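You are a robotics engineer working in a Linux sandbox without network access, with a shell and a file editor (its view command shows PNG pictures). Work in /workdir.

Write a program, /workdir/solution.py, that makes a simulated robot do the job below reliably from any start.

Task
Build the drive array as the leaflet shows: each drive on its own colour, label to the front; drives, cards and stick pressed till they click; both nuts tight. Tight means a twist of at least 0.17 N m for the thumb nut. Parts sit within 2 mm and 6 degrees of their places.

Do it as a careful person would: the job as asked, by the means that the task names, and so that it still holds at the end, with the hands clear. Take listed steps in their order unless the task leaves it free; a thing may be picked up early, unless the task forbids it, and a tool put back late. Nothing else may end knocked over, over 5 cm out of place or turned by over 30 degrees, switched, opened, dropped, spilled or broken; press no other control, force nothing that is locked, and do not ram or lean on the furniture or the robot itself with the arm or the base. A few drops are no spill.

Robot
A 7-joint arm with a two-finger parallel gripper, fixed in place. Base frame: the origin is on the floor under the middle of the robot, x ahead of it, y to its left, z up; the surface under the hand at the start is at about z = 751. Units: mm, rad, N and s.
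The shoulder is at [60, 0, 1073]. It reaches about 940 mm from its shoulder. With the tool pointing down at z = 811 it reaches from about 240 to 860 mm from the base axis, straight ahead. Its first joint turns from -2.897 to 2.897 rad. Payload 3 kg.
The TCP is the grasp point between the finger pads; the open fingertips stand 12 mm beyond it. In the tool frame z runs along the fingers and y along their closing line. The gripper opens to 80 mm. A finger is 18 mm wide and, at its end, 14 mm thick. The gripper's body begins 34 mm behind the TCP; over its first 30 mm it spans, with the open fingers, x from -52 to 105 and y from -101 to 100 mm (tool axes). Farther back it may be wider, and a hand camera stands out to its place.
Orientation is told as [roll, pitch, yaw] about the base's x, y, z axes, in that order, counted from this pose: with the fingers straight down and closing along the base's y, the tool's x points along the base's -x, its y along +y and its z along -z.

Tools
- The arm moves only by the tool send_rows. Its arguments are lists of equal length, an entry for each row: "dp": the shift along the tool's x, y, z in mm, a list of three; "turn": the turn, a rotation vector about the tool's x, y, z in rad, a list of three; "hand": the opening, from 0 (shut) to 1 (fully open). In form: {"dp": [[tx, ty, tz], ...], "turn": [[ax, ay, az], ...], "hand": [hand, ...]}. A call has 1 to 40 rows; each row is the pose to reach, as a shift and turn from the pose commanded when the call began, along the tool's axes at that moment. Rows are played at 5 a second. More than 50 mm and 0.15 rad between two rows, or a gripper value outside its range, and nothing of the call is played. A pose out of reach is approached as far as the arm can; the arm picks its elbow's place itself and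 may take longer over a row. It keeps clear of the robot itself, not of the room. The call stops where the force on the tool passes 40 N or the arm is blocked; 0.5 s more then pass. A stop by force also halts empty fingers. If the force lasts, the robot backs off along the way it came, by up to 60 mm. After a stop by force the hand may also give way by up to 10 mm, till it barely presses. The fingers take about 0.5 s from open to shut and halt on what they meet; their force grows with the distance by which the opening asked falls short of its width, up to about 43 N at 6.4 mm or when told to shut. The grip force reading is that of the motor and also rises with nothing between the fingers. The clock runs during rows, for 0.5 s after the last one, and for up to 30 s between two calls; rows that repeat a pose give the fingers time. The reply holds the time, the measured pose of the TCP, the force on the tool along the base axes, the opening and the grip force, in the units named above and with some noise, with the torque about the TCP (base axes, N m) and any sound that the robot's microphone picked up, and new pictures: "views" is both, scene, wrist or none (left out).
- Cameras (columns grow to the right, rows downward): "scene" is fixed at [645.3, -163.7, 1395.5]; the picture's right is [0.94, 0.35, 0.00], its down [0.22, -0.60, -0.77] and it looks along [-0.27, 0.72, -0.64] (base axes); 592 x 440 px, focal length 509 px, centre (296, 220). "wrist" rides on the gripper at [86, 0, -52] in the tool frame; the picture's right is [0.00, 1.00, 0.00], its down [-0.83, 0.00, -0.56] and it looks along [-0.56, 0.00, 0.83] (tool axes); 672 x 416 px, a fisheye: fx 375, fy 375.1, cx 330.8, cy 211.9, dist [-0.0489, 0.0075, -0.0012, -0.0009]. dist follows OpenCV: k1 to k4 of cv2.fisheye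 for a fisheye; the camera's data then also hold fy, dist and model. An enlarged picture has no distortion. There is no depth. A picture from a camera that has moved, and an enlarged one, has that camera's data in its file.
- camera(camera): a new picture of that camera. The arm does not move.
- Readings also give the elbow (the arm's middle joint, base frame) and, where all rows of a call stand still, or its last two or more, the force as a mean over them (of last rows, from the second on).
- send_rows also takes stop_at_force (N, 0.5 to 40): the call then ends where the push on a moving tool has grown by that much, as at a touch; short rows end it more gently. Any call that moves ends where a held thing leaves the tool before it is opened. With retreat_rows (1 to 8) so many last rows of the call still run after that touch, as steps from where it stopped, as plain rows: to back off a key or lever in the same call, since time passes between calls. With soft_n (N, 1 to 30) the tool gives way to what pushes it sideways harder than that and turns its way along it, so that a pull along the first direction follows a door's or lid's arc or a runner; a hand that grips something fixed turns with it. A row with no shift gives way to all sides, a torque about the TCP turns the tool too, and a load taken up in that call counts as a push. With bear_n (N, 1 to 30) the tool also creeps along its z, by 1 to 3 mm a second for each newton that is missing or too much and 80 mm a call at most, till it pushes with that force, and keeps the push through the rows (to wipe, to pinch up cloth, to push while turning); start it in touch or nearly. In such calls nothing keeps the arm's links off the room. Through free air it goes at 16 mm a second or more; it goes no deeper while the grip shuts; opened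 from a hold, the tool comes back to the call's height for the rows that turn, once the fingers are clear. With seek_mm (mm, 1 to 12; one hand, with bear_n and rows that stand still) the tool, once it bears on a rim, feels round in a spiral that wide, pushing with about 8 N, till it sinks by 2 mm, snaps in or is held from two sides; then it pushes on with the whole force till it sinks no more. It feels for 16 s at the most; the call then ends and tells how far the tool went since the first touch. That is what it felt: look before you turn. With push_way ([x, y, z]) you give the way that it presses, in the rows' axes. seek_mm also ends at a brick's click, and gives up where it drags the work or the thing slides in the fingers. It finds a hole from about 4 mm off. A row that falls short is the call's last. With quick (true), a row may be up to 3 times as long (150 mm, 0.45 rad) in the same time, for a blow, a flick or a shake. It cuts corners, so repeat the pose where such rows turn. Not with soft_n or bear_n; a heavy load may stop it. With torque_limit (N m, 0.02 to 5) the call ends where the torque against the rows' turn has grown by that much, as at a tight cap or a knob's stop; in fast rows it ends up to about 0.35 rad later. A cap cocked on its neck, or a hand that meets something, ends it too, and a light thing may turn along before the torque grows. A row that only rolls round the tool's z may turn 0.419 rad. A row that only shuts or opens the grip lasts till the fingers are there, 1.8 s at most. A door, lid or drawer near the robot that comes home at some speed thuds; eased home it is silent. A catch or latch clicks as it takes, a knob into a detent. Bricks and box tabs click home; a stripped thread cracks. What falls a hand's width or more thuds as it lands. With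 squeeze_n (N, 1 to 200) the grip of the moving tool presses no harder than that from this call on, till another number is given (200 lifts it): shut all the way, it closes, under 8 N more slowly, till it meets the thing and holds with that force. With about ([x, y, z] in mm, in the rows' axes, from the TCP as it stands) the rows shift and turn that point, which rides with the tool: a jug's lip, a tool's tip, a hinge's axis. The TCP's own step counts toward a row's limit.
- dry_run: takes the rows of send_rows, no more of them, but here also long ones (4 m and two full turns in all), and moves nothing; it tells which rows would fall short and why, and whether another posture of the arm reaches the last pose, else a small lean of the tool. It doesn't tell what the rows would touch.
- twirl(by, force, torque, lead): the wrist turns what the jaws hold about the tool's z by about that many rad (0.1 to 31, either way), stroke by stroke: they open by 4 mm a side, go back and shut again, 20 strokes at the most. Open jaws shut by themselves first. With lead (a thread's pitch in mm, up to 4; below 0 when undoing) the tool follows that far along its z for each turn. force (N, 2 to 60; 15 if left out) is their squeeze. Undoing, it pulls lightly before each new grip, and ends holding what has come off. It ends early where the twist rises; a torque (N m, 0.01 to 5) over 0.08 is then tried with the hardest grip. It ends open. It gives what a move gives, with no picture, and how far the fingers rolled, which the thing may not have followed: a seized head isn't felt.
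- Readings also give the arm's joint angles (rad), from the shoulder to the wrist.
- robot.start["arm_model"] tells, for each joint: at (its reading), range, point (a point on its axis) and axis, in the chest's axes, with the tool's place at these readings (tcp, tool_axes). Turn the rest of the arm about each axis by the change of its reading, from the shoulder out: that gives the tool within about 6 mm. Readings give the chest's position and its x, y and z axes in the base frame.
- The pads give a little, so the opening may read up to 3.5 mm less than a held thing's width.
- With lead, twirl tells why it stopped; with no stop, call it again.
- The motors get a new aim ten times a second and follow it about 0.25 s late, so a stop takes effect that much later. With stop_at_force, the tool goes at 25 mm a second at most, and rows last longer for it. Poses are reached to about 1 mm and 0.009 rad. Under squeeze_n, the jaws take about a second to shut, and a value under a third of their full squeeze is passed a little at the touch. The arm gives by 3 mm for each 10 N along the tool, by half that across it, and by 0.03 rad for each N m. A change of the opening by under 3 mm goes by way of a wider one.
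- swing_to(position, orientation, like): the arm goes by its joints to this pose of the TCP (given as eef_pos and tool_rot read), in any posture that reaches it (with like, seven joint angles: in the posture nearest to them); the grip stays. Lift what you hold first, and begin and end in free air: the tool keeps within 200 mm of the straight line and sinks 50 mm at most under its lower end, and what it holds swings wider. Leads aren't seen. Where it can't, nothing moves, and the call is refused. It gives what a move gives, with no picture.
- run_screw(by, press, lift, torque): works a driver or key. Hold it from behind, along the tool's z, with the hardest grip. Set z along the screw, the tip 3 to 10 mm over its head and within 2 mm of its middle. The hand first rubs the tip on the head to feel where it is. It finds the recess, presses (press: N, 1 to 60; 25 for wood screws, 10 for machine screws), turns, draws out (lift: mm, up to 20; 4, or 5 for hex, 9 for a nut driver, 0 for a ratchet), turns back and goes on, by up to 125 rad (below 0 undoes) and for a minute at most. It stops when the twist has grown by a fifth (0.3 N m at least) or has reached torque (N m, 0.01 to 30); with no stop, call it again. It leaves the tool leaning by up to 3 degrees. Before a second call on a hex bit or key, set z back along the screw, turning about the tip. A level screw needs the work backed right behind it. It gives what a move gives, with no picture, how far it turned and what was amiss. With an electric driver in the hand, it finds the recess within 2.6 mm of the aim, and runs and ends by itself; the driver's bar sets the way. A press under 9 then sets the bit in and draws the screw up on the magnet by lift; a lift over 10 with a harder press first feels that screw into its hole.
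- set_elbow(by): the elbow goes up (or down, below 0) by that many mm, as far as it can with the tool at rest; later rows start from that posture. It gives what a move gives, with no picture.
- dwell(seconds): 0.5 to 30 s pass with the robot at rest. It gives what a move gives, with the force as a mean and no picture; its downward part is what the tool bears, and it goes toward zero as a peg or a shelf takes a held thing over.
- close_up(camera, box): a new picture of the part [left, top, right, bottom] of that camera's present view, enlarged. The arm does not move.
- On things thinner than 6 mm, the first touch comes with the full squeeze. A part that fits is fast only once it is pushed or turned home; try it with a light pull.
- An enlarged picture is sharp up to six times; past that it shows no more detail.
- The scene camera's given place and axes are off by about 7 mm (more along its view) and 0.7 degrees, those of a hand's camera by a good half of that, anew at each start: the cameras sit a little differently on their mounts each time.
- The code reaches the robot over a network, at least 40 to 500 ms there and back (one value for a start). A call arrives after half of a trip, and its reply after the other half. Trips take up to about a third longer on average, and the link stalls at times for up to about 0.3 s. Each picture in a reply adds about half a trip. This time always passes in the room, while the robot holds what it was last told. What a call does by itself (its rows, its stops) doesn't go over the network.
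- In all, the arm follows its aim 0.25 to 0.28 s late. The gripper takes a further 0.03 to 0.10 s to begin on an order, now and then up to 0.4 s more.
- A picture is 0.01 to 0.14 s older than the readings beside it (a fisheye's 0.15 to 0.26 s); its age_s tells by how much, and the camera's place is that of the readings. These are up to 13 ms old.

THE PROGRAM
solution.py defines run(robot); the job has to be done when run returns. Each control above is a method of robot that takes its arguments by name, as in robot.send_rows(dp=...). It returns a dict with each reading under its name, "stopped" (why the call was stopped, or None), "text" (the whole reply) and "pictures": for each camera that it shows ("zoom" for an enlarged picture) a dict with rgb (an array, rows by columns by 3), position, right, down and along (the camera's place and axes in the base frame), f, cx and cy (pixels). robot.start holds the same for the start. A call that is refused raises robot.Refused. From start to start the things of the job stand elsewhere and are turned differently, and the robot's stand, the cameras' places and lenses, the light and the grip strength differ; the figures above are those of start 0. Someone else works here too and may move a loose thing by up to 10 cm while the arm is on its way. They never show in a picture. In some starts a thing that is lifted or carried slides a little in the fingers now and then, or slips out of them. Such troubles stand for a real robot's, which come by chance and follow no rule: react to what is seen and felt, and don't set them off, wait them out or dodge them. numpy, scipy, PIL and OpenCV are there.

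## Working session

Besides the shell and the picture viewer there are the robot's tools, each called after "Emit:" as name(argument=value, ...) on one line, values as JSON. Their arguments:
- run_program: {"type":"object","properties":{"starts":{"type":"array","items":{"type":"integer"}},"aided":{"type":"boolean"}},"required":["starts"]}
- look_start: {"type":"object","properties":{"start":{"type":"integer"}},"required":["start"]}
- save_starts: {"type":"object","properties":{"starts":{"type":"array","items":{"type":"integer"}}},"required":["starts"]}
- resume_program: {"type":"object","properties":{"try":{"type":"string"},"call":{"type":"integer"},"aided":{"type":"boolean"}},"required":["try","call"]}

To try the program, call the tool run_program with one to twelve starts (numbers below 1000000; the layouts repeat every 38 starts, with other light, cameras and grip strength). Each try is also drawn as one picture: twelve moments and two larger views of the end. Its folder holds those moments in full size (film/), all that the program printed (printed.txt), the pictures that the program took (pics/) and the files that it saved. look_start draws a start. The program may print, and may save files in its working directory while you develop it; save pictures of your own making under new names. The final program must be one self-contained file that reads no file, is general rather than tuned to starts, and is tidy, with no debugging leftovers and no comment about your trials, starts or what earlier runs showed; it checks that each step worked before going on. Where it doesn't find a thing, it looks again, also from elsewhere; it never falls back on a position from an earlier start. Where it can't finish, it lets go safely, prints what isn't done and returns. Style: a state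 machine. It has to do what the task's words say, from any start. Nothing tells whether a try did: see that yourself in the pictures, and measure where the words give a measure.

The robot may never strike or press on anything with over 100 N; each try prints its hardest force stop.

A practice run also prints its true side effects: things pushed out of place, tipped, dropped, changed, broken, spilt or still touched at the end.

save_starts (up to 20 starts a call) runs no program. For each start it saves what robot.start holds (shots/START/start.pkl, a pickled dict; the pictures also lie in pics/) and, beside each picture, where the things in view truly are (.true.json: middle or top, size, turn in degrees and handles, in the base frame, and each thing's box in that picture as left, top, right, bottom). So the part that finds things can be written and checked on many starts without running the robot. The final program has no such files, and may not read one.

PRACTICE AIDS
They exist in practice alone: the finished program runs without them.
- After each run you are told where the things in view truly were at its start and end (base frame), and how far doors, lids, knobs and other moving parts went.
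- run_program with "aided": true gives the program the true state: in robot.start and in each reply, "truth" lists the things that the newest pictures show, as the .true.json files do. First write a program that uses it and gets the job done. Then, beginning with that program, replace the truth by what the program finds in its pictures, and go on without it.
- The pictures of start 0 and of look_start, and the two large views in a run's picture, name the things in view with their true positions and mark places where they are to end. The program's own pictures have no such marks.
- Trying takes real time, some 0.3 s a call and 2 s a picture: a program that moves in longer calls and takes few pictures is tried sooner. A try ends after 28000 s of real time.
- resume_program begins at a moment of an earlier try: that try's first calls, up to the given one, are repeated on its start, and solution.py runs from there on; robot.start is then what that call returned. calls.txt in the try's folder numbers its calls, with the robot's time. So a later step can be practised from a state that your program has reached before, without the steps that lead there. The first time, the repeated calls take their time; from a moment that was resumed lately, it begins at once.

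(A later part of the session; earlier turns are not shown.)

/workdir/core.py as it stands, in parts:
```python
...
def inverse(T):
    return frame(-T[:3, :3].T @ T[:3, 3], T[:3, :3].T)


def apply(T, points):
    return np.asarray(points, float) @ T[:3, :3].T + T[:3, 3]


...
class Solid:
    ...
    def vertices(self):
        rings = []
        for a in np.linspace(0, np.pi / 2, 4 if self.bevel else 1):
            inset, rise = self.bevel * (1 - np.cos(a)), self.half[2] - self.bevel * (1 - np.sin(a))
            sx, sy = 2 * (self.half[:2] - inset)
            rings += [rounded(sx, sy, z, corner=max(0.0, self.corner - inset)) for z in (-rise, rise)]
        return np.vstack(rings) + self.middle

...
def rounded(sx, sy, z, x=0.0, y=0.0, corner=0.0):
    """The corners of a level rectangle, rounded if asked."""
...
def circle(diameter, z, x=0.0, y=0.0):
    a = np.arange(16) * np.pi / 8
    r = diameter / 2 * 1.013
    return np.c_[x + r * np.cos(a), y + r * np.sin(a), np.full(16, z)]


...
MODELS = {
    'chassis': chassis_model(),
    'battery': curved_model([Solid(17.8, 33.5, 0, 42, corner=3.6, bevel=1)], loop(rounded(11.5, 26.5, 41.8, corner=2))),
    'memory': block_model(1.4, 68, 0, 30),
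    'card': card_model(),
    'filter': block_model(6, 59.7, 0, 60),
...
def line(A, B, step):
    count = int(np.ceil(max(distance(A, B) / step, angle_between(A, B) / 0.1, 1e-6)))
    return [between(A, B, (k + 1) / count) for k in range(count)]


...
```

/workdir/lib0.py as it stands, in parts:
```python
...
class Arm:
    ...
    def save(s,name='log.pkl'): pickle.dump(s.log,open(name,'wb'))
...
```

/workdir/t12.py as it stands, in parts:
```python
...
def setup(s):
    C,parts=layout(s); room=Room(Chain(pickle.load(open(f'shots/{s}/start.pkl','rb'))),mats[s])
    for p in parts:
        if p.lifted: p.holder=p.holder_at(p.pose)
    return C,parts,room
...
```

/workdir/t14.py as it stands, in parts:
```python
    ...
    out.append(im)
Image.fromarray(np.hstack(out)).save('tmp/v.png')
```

```bash
cd /workdir && (python3 t12.py $(seq 0 18) > tmp/p1.txt 2>&1 & python3 t12.py $(seq 19 37) > tmp/p2.txt 2>&1; wait); cat tmp/p1.txt tmp/p2.txt | sed -e 's/VIA nut[^|]*/vnut /g' | cut -c1-250
```

```text
0 16s VIA comb 2.3 w20 l0 o2 z8 > comb 0.8 w20 l21 o33 z8 | COMB NONE-pick r=776
1 11s MEMORY NONE-place r=543 | vnut 
2 12s VIA comb 3.3 w20 l14 o2 z8 > comb 1.5 w20 l14 o33 z1 | VIA comb 3.1 w20 l0 o2 z8 > comb 1.6 w20 l14 o44 z1 | SLEEVE NONE-pick r=853 | NUT NONE-pick r=729
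  missing second thumb nut
3 12s MEMORY NONE-place r=662 | VIA comb 3.5 w20 l14 o11 z4 > comb 1.5 w20 l14 o33 z1 | VIA driv 2.1 w69 l21 o0 z8 > driv 0.2 w9 l0 o0 z8
4 12s MEMORY NONE-place r=585 | COMB NONE-pick r=707 | COMB NONE-place r=788
5 12s VIA comb 3.3 w20 l7 o11 z4 > comb 0.8 w20 l21 o33 z8 | VIA comb 3.4 w20 l7 o11 z8 > comb 1.6 w20 l14 o44 z1
  missing second thumb nut
6 10s comb 3.0 w20 l14 o22 z1 | vnut 
7 12s MEMORY NONE-place r=565 | COMB NONE-pick r=594 | COMB NONE-place r=639 | vnut | vnut 
8 13s COMB NONE-pick r=574 | VIA comb 2.4 w20 l0 o2 z8 > comb 0.8 w20 l21 o33 z8 | vnut 
9 13s VIA comb 3.2 w20 l7 o2 z8 > comb 1.6 w20 l14 o44 z1
10 13s memo 3.5 w4 l45 o28 z5 | CARD r=539 | comb 2.8 w20 l21 o22 z1 | COMB NONE-place r=651 | vnut | vnut 
11 12s COMB NONE-pick r=735 | VIA driv 2.2 w69 l21 o0 z8 > driv 0.2 w9 l0 o0 z8
12 13s MEMORY NONE-place r=624 | VIA comb 3.2 w20 l7 o2 z8 > comb 1.6 w20 l14 o44 z1 | COMB NONE-place r=719
13 11s comb 2.5 w20 l7 o44 z1 | NUT NONE-pick r=288
14 13s memo 3.0 w4 l36 o28 z5 | VIA comb 4.2 w20 l14 o33 z4 > comb 1.6 w20 l14 o44 z1 | SLEEVE NONE-pick r=868
15 13s MEMORY NONE-place r=661 | VIA comb 4.6 w20 l0 o2 z8 > comb 1.7 w20 l14 o44 z1 | comb 2.7 w20 l21 o44 z8 | vnut 
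16 13s VIA comb 3.1 w20 l0 o33 z8 > comb 0.9 w20 l14 o33 z1
17 14s memo 3.6 w4 l36 o28 z2 | COMB NONE-pick r=724 | vnut | vnut 
18 15s VIA comb 4.4 w20 l7 o2 z4 > comb 1.6 w20 l14 o44 z1 | vnut 
19 15s 
20 11s MEMORY NONE-place r=600 | comb 3.5 w20 l14 o22 z1 | COMB NONE-pick NONE-place r=679 | vnut 
21 10s memo 3.1 w4 l7 o28 z2 | vnut 
22 13s VIA batt 2.5 w17 l14 o0 z8 > batt 0.7 w33 l7 o0 z5 | VIA comb 3.5 w20 l0 o22 z8 > comb 1.6 w20 l14 o44 z1 | vnut | vnut 
23 12s COMB NONE-pick r=674
24 11s VIA comb 4.9 w20 l36 o2 z4 > comb 1.1 w20 l14 o33 z1 | comb 3.1 w20 l28 o33 z1
25 12s VIA comb 3.7 w20 l7 o33 z4 > comb 1.7 w20 l14 o44 z1 | COMB NONE-place r=598 | vnut 
26 11s MEMORY NONE-place r=589 | comb 2.7 w20 l14 o22 z1 | comb 2.8 w20 l21 o33 z8
27 12s MEMORY NONE-place r=520 | CARD r=492 | VIA comb 3.4 w20 l14 o2 z8 > comb 1.6 w20 l14 o44 z1 | VIA comb 6.0 w20 l28 o44 z8 > comb 1.9 w20 l21 o33 z8
28 11s VIA comb 3.2 w20 l7 o11 z8 > comb 0.8 w20 l21 o33 z8 | vnut 
29 13s MEMORY r=665 | VIA comb 3.5 w20 l7 o2 z4 > comb 1.7 w20 l14 o44 z1 | VIA comb 4.7 w20 l14 o44 z8 > comb 2.3 w20 l21 o44 z8
30 10s COMB NONE-pick r=646 | vnut 
31 11s COMB NONE-pick r=737
32 14s MEMORY NONE-place r=507 | VIA comb 5.3 w20 l7 o44 z8 > comb 1.6 w20 l14 o44 z1 | COMB NONE-pick r=645 | vnut | vnut 
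33 16s MEMORY r=735 | VIA fan 2.6 w24 l0 o0 z8 > fan 0.9 w59 l0 o0 z4 | COMB NONE-pick r=863 | VIA comb 3.7 w20 l7 o33 z8 > comb 0.9 w20 l21 o33 z8 | VIA driv 2.1 w69 l21 o0 z8 > driv 0.2 w9 l0 o0 z8
34 14s VIA batt 1.8 w17 l14 o0 z8 > batt 0.0 w33 l0 o0 z8 | VIA comb 3.2 w20 l7 o22 z8 > comb 0.8 w20 l21 o33 z8 | vnut 
35 13s vnut 
36 13s MEMORY NONE-place r=690
37 16s VIA comb 3.5 w20 l7 o11 z4 > comb 1.6 w20 l14 o44 z1 | VIA comb 4.3 w20 l7 o22 z8 > comb 2.0 w20 l21 o33 z8 | vnut 
```

```bash
cd /workdir && cat > t15.py <<'EOF'
from t12 import *
from PIL import Image
def top(s,S=0.42):
    C,parts,room=setup(s); B=inverse(room.mat); im=np.full((int(800*S),int(1060*S),3),255,np.uint8)
    px=lambda p:np.int32(np.c_[(510-p[:,0])*S,(p[:,1]+280)*S])
    cv2.fillConvexPoly(im,px(rounded(820,400,0)),(235,225,200))
    cv2.line(im,*map(tuple,px(np.array([[434,-280],[434,500]]))),(0,0,0),2); cv2.line(im,*map(tuple,px(np.array([[230,-228],[-280,-228]]))),(0,0,0),1)
    for m,T,col in [(MODELS['chassis'],C,(0,100,0))]+[(p.model,p.pose,(255,0,0) if p.kind=='comb' else (0,0,255) if p.kind in('nut','sleeve') else (60,60,60)) for p in parts]:
        for so in m.solids: cv2.polylines(im,[cv2.convexHull(px(apply(B@T,so.vertices())))],True,col,1)
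    sh=px(apply(B,[room.chain.shoulder]))[0]; cv2.circle(im,tuple(sh),5,(0,0,0),-1)
    for r in (250,500,750): cv2.circle(im,tuple(sh),int(r*S),(170,170,170),1)
    cv2.putText(im,str(s),(5,im.shape[0]-8),0,.7,(0,0,0),2); return im
L=list(map(int,sys.argv[1:])); ims=[top(s) for s in L]
Image.fromarray(np.vstack([np.hstack(ims[i:i+3]) for i in range(0,len(ims),3)])).save('tmp/v.png')
EOF
python3 t15.py 0 4 7 8 10 11 17 20 23 30 33 2
```

```text
(no output)
```

View /workdir/tmp/v.png

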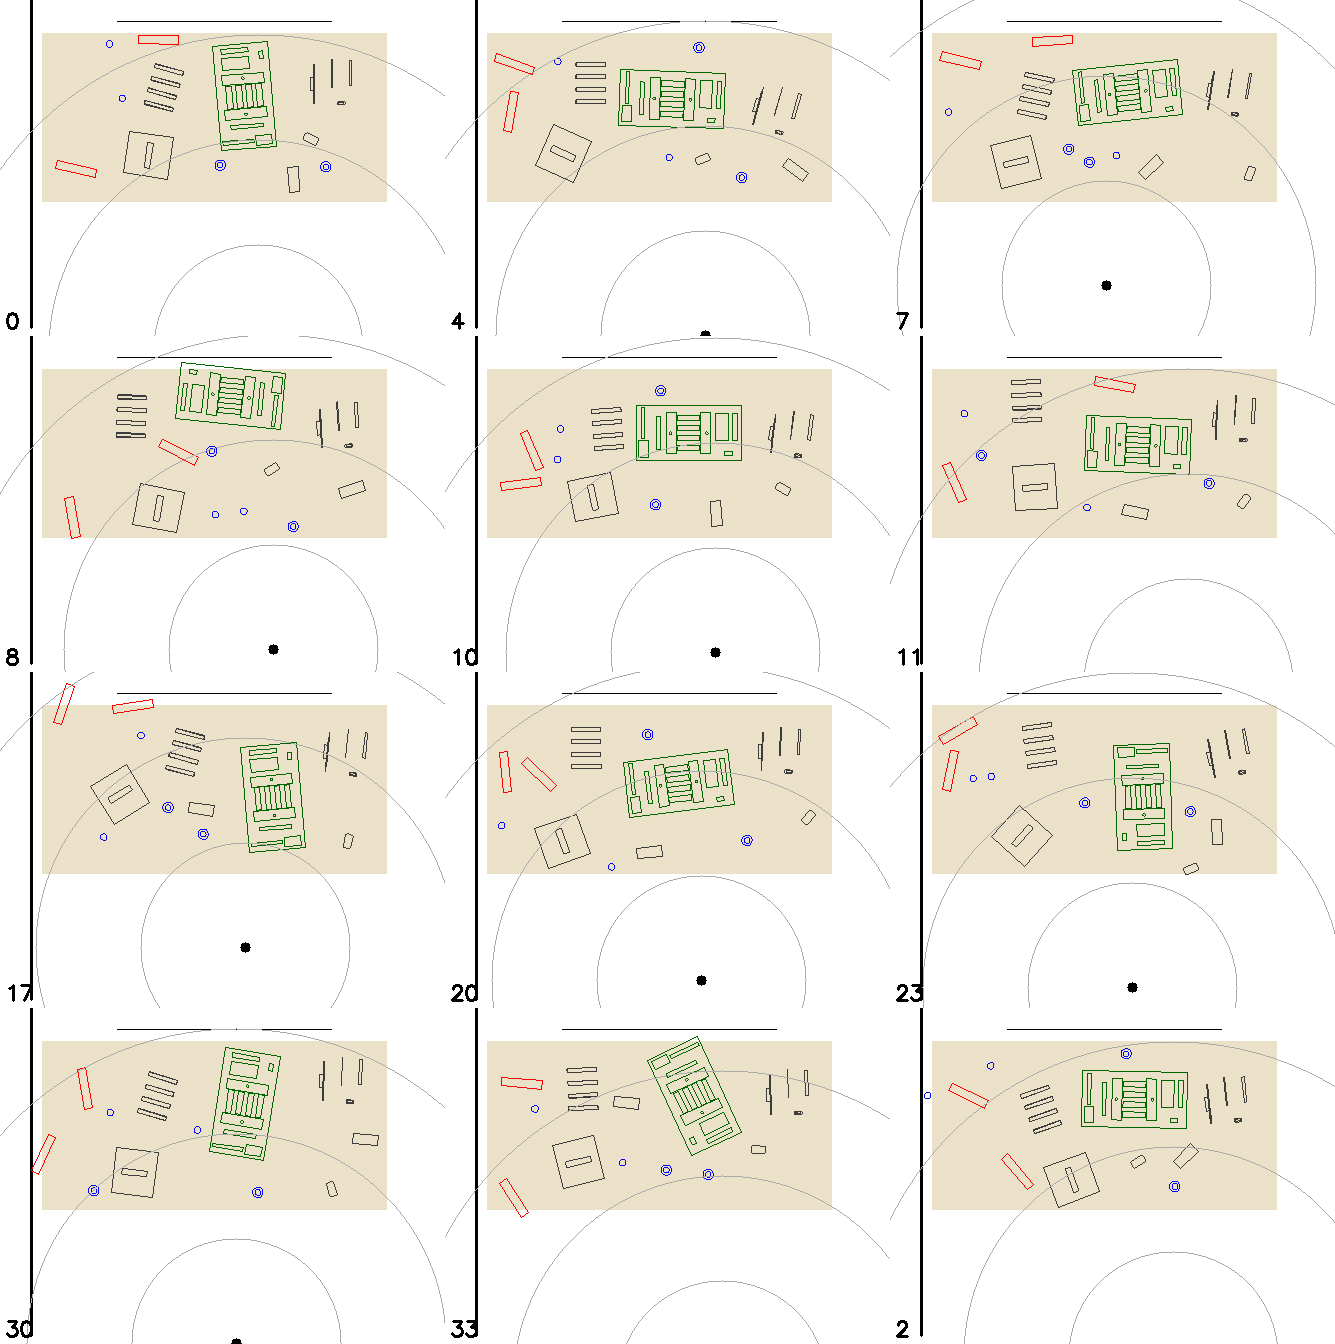

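```bash
cd /workdir; ls; wc -l src/*.py devtail.py
```

```text
ba.py
build.sh
core.py
dev.py
dev.sh
devlib.py
devtail.py
geo.py
lg.sh
lib0.py
mont.py
pics
plot.py
probe1.py
runs
shots
showfit.py
solution.py
src
start0
t1.py
t10.py
t11.py
t12.py
t13.py
t14.py
t15.py
t2.py
t3.py
t4.py
t5.py
t6.py
t7.py
t8.py
t9.py
tail.py
tail_survey.py
tmp
   86 src/10_head.py
  187 src/20_models.py
  232 src/30_vision.py
  155 src/35_finder.py
  200 src/40_arm.py
  137 src/50_room.py
  194 src/55_parts.py
  168 src/60_sight.py
  189 src/70_job.py
   68 devtail.py
 1616 total
```

```bash
cd /workdir; cat src/10_head.py src/20_models.py
```

```text
"""Builds the drive array that the leaflet shows.

Every part is found by fitting the edges of its model to pictures of the hand camera, which is
first calibrated on the chassis.  A grip is chosen that is free at the part's stand and at its
seat, the part is measured again in the fingers, and it is set in by feel.  A state machine
(class Job) takes the parts in the leaflet's order and checks every step before the next.

Units are mm, rad and N.  Poses are 4x4 matrices in the base frame.  A part's own frame has its
origin in the middle of its foot, with z up.
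"""
import functools
import itertools
from collections import namedtuple

import cv2
import numpy as np
from scipy.optimize import least_squares
from scipy.spatial.transform import Rotation

UP = np.array([0.0, 0.0, 1.0])
TOOL_DOWN = np.diag([-1.0, 1.0, -1.0])


# ----------------------------------------------------------------------------- geometry

def rot(vector):
    return cv2.Rodrigues(np.asarray(vector, float))[0]


def rotvec(R):
    return Rotation.from_matrix(R).as_rotvec()


def frame(position=(0, 0, 0), R=np.eye(3)):
    T = np.eye(4)
    T[:3, :3], T[:3, 3] = R, position
    return T


def flat(x=0.0, y=0.0, z=0.0, yaw=0.0):
    return frame((x, y, z), rot(UP * yaw))


def inverse(T):
    return frame(-T[:3, :3].T @ T[:3, 3], T[:3, :3].T)


def apply(T, points):
    return np.asarray(points, float) @ T[:3, :3].T + T[:3, 3]


def shifted(T, by):
    return frame(T[:3, 3] + by, T[:3, :3])


def raised(T, by):
    return shifted(T, UP * by)


def yaw_of(T):
    return np.arctan2(T[1, 0], T[0, 0])


def lean_of(T):
    return np.arccos(min(1.0, abs(T[2, 2])))


def angle_between(A, B):
    return np.linalg.norm(rotvec(A[:3, :3].T @ B[:3, :3]))


def distance(A, B):
    return np.linalg.norm(A[:3, 3] - B[:3, 3])


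def unit(v):
    return v / (np.linalg.norm(v, axis=-1, keepdims=True) + 1e-12)


def wrapped(angle, period=2 * np.pi):
    return (angle + period / 2) % period - period / 2


def spaced(low, high, step):
    return np.linspace(low, high, max(2, int(np.ceil((high - low) / step)) + 1))


# ----------------------------------------------------------------------------- models

class Solid:
    """An upright block; `corner` rounds its upright edges and `bevel` its level ones."""

    def __init__(self, sx, sy, z0, z1, x=0.0, y=0.0, corner=0.0, bevel=0.0):
        self.middle = np.array([x, y, (z0 + z1) / 2])
        self.half = np.array([sx, sy, z1 - z0]) / 2
        self.corner, self.bevel = corner, bevel

    def vertices(self):
        rings = []
        for a in np.linspace(0, np.pi / 2, 4 if self.bevel else 1):
            inset, rise = self.bevel * (1 - np.cos(a)), self.half[2] - self.bevel * (1 - np.sin(a))
            sx, sy = 2 * (self.half[:2] - inset)
            rings += [rounded(sx, sy, z, corner=max(0.0, self.corner - inset)) for z in (-rise, rise)]
        return np.vstack(rings) + self.middle

    def gap(self, points):
        """Distance of points from the block, below zero inside it."""
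        d = np.abs(points - self.middle) - self.half
        d2 = d[..., :2] + self.corner
        side = np.linalg.norm(np.maximum(d2, 0), axis=-1) + np.minimum(d2.max(-1), 0) - self.corner
        d = np.stack([side, d[..., 2]], -1)
        return np.linalg.norm(np.maximum(d, 0), axis=-1) + np.minimum(d.max(-1), 0)

    def hides(self, eye, points, margin):
        """Whether the block, grown by margin, lies between the eye and each point."""
        half = self.half + margin
        if margin < 0:
            half = half - 0.45 * self.bevel - np.array([0.3, 0.3, 0]) * self.corner
        way = points - eye
        way = np.where(np.abs(way) < 1e-9, 1e-9, way)
        a, b = (self.middle - half - eye) / way, (self.middle + half - eye) / way
        enter, leave = np.minimum(a, b).max(-1), np.maximum(a, b).min(-1)
        return (enter < leave) & (enter < 1) & (leave > 0)


def disc(diameter, z0, z1, x=0.0, y=0.0, bevel=0.0):
    return Solid(diameter, diameter, z0, z1, x, y, diameter / 2, bevel)


def rounded(sx, sy, z, x=0.0, y=0.0, corner=0.0):
    """The corners of a level rectangle, rounded if asked."""
    points = []
    steps = np.linspace(0, np.pi / 2, 1 if corner == 0 else 4 if corner < 5 else 9)
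    for k, (u, v) in enumerate(((1, 1), (-1, 1), (-1, -1), (1, -1))):
        for a in steps + k * np.pi / 2:
            points.append([x + u * (sx / 2 - corner) + corner * np.cos(a),
                           y + v * (sy / 2 - corner) + corner * np.sin(a), z])
    return np.array(points)


def circle(diameter, z, x=0.0, y=0.0):
    a = np.arange(16) * np.pi / 8
    r = diameter / 2 * 1.013
    return np.c_[x + r * np.cos(a), y + r * np.sin(a), np.full(16, z)]


def loop(points, normal=UP):
    """Edges (start, end, normals of the two faces beside it) round a flat figure."""
    return [(a, b, normal, normal) for a, b in zip(points, np.roll(points, -1, 0))]


def block_edges(solid):
    edges, axes = [], np.eye(3)
    for k, u, v in itertools.product(range(3), (-1, 1), (-1, 1)):
        n1, n2 = u * axes[(k + 1) % 3], v * axes[(k + 2) % 3]
        mid = solid.middle + (n1 + n2) * solid.half
        edges.append((mid - axes[k] * solid.half, mid + axes[k] * solid.half, n1, n2))
    return edges


def cut(starts, ends, step):
    """Cuts segments into pieces: their middles, their spans and the segments they stem from."""
    length = np.linalg.norm(ends - starts, axis=1)
    count = np.where(length > 0.25, np.ceil(length / step), 0).astype(int)
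    source = np.repeat(np.arange(len(starts)), count)
    place = np.arange(len(source)) - np.repeat(np.cumsum(count) - count, count) + 0.5
    span = (ends - starts)[source] / count[source, None]
    return starts[source] + span * place[:, None], span, source


class Model:
    """solids: what takes up room; edges: sharp lines; curved: solids seen by their outline."""

    def __init__(self, solids, edges=(), curved=(), step=5.0):
        self.solids, self.step = list(solids), step
        self.curved = [s.vertices() for s in curved]
        self.corners = np.vstack([s.vertices() for s in solids])
        self.height = self.corners[:, 2].max()
        self.middle = UP * self.height / 2
        self.radius = np.linalg.norm(self.corners - self.middle, axis=1).max()
        edges = np.array(edges, float).reshape(-1, 4, 3)
        self.points, self.spans, source = cut(edges[:, 0], edges[:, 1], step)
        self.normals = edges[source, 2:]

    def seen_edges(self, eye):
        """Middles and spans of the edge pieces that an eye in the model's frame can see."""
        facing = np.einsum('nkj,nj->nk', self.normals, unit(eye - self.points)).max(1) > 0.03
        points, spans = [self.points[facing]], [self.spans[facing]]
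        for vertices in self.curved:
            along = unit(vertices.mean(0) - eye)
            side = unit(np.cross(along, [0.3, 0.5, 0.1]))
            v = (vertices - eye) @ np.array([side, np.cross(along, side), along]).T
            hull = vertices[cv2.convexHull(np.float32(v[:, :2] / v[:, 2:] * 1e3), returnPoints=False)[:, 0]]
            p, s, _ = cut(hull, np.roll(hull, -1, 0), self.step)
            points.append(p)
            spans.append(s)
        points, spans = np.vstack(points), np.vstack(spans)
        hidden = np.any([s.hides(eye, points, -0.25) for s in self.solids], axis=0)
        return points[~hidden], spans[~hidden]


TABLE, MAT = 752.0, np.array([820.0, 400.0])
BOARD, POST_X, POST_TOP = 14.0, 43.2, 148.0
BAYS = {'red': -36.0, 'yellow': -12.0, 'green': 12.0, 'blue': 36.0}


def chassis_model():
    sockets = [(8.1, 74.3, 19.1, -108, 24), (8.7, 77.1, 22.1, -72, 0), (17.1, 9.4, 25.4, 95, -48)]
    frames = [(22.4, 38.8, 22, -107.3, -37.6), (29.8, 64.8, 24, 79.5, 14.5), (10.8, 64.8, 24, 110.4, 14.5),
              (23.8, 99, 18, -40.8, 0), (23.8, 99, 18, 40.8, 0)]
    pads = [(53.9, 12.9, 20, 0, y) for y in BAYS.values()]
    solids = [Solid(250, 132, 0, BOARD - 0.5)] + [disc(6, BOARD, POST_TOP, x) for x in (-POST_X, POST_X)]
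    solids += [Solid(sx, sy, BOARD, z, x, y) for sx, sy, z, x, y in sockets + frames + pads]
    edges = [e for figure in sockets + pads for e in loop(rounded(*figure))]
    edges += [e for y in BAYS.values() for e in loop(rounded(44, 2.9, 20.1, 0, y))]
    return Model(solids, edges, solids[1:3], step=7)


def comb_model():
    """The origin lies under the hole, and the teeth point along +x."""
    back, floor, tip = -7.7, 5.5, 12.3
    figure = [(back, -48), (tip, -48)]
    for y in BAYS.values():
        figure += [(tip, y - 7.55), (floor, y - 7.55), (floor, y + 7.55), (tip, y + 7.55)]
    figure += [(tip, 48), (back, 48)]
    body = Solid(tip - back, 96, 0, 60, (tip + back) / 2)
    sides = [e for e in block_edges(body) if min(e[0][2], e[1][2]) < 59 and (e[0][2] != e[1][2] or e[0][0] < 0)]
    return Model([body], loop(np.array([(x, y, 60) for x, y in figure])) + loop(circle(7.2, 60)) + sides)


def card_model():
    """The heat sink is on the -x side."""
    board, tab, sink = Solid(1.6, 91.7, 8, 64), Solid(1.6, 70, 0, 8), Solid(8.2, 32, 19, 45, -4.9)
    fins = [(np.array([-9, y, 19]), np.array([-9, y, 45]), [-1, 0, 0], [0, np.sign(y), 0]) for y in (-16, 16)]
    return Model([board, tab, sink], block_edges(board) + fins)


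def drive_model():
    """The label is on the -y side."""
    body, cap = Solid(69.4, 9.2, 0, 100), Solid(69.8, 9.6, 100, 110, corner=1.9, bevel=0.8)
    return Model([body, cap], [e for e in block_edges(body) if min(e[0][2], e[1][2]) < 99], [cap])


def plate_model():
    sheet, handle = Solid(106, 99.4, 0, 4), Solid(14, 60, 4, 20, corner=2, bevel=1)
    holes = [e for x in (-POST_X, POST_X) for e in loop(circle(7.5, 4, x))]
    return Model([sheet, handle], loop(rounded(106, 99.4, 4)) + holes, [handle], step=7)


def block_model(*size):
    body = Solid(*size)
    return Model([body], block_edges(body))


def curved_model(solids, edges=()):
    return Model(solids, edges, solids, step=3)


MODELS = {
    'chassis': chassis_model(),
    'battery': curved_model([Solid(17.8, 33.5, 0, 42, corner=3.6, bevel=1)], loop(rounded(11.5, 26.5, 41.8, corner=2))),
    'memory': block_model(1.4, 68, 0, 30),
    'card': card_model(),
    'filter': block_model(6, 59.7, 0, 60),
    'stick': curved_model([Solid(18, 8, 12, 48.2, corner=2.8, bevel=2.5), Solid(12, 4.5, 0, 12.5)]),
    'fan': block_model(24.8, 59.7, 0, 60),
    'comb': comb_model(),
    'sleeve': curved_model([disc(15, 0, 57)], loop(circle(14.4, 57)) + loop(circle(7, 57))),
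    'drive': drive_model(),
    'plate': plate_model(),
    'nut': curved_model([disc(24, 10, 20), disc(13, 0, 10)], loop(circle(6.5, 20))),
}
```

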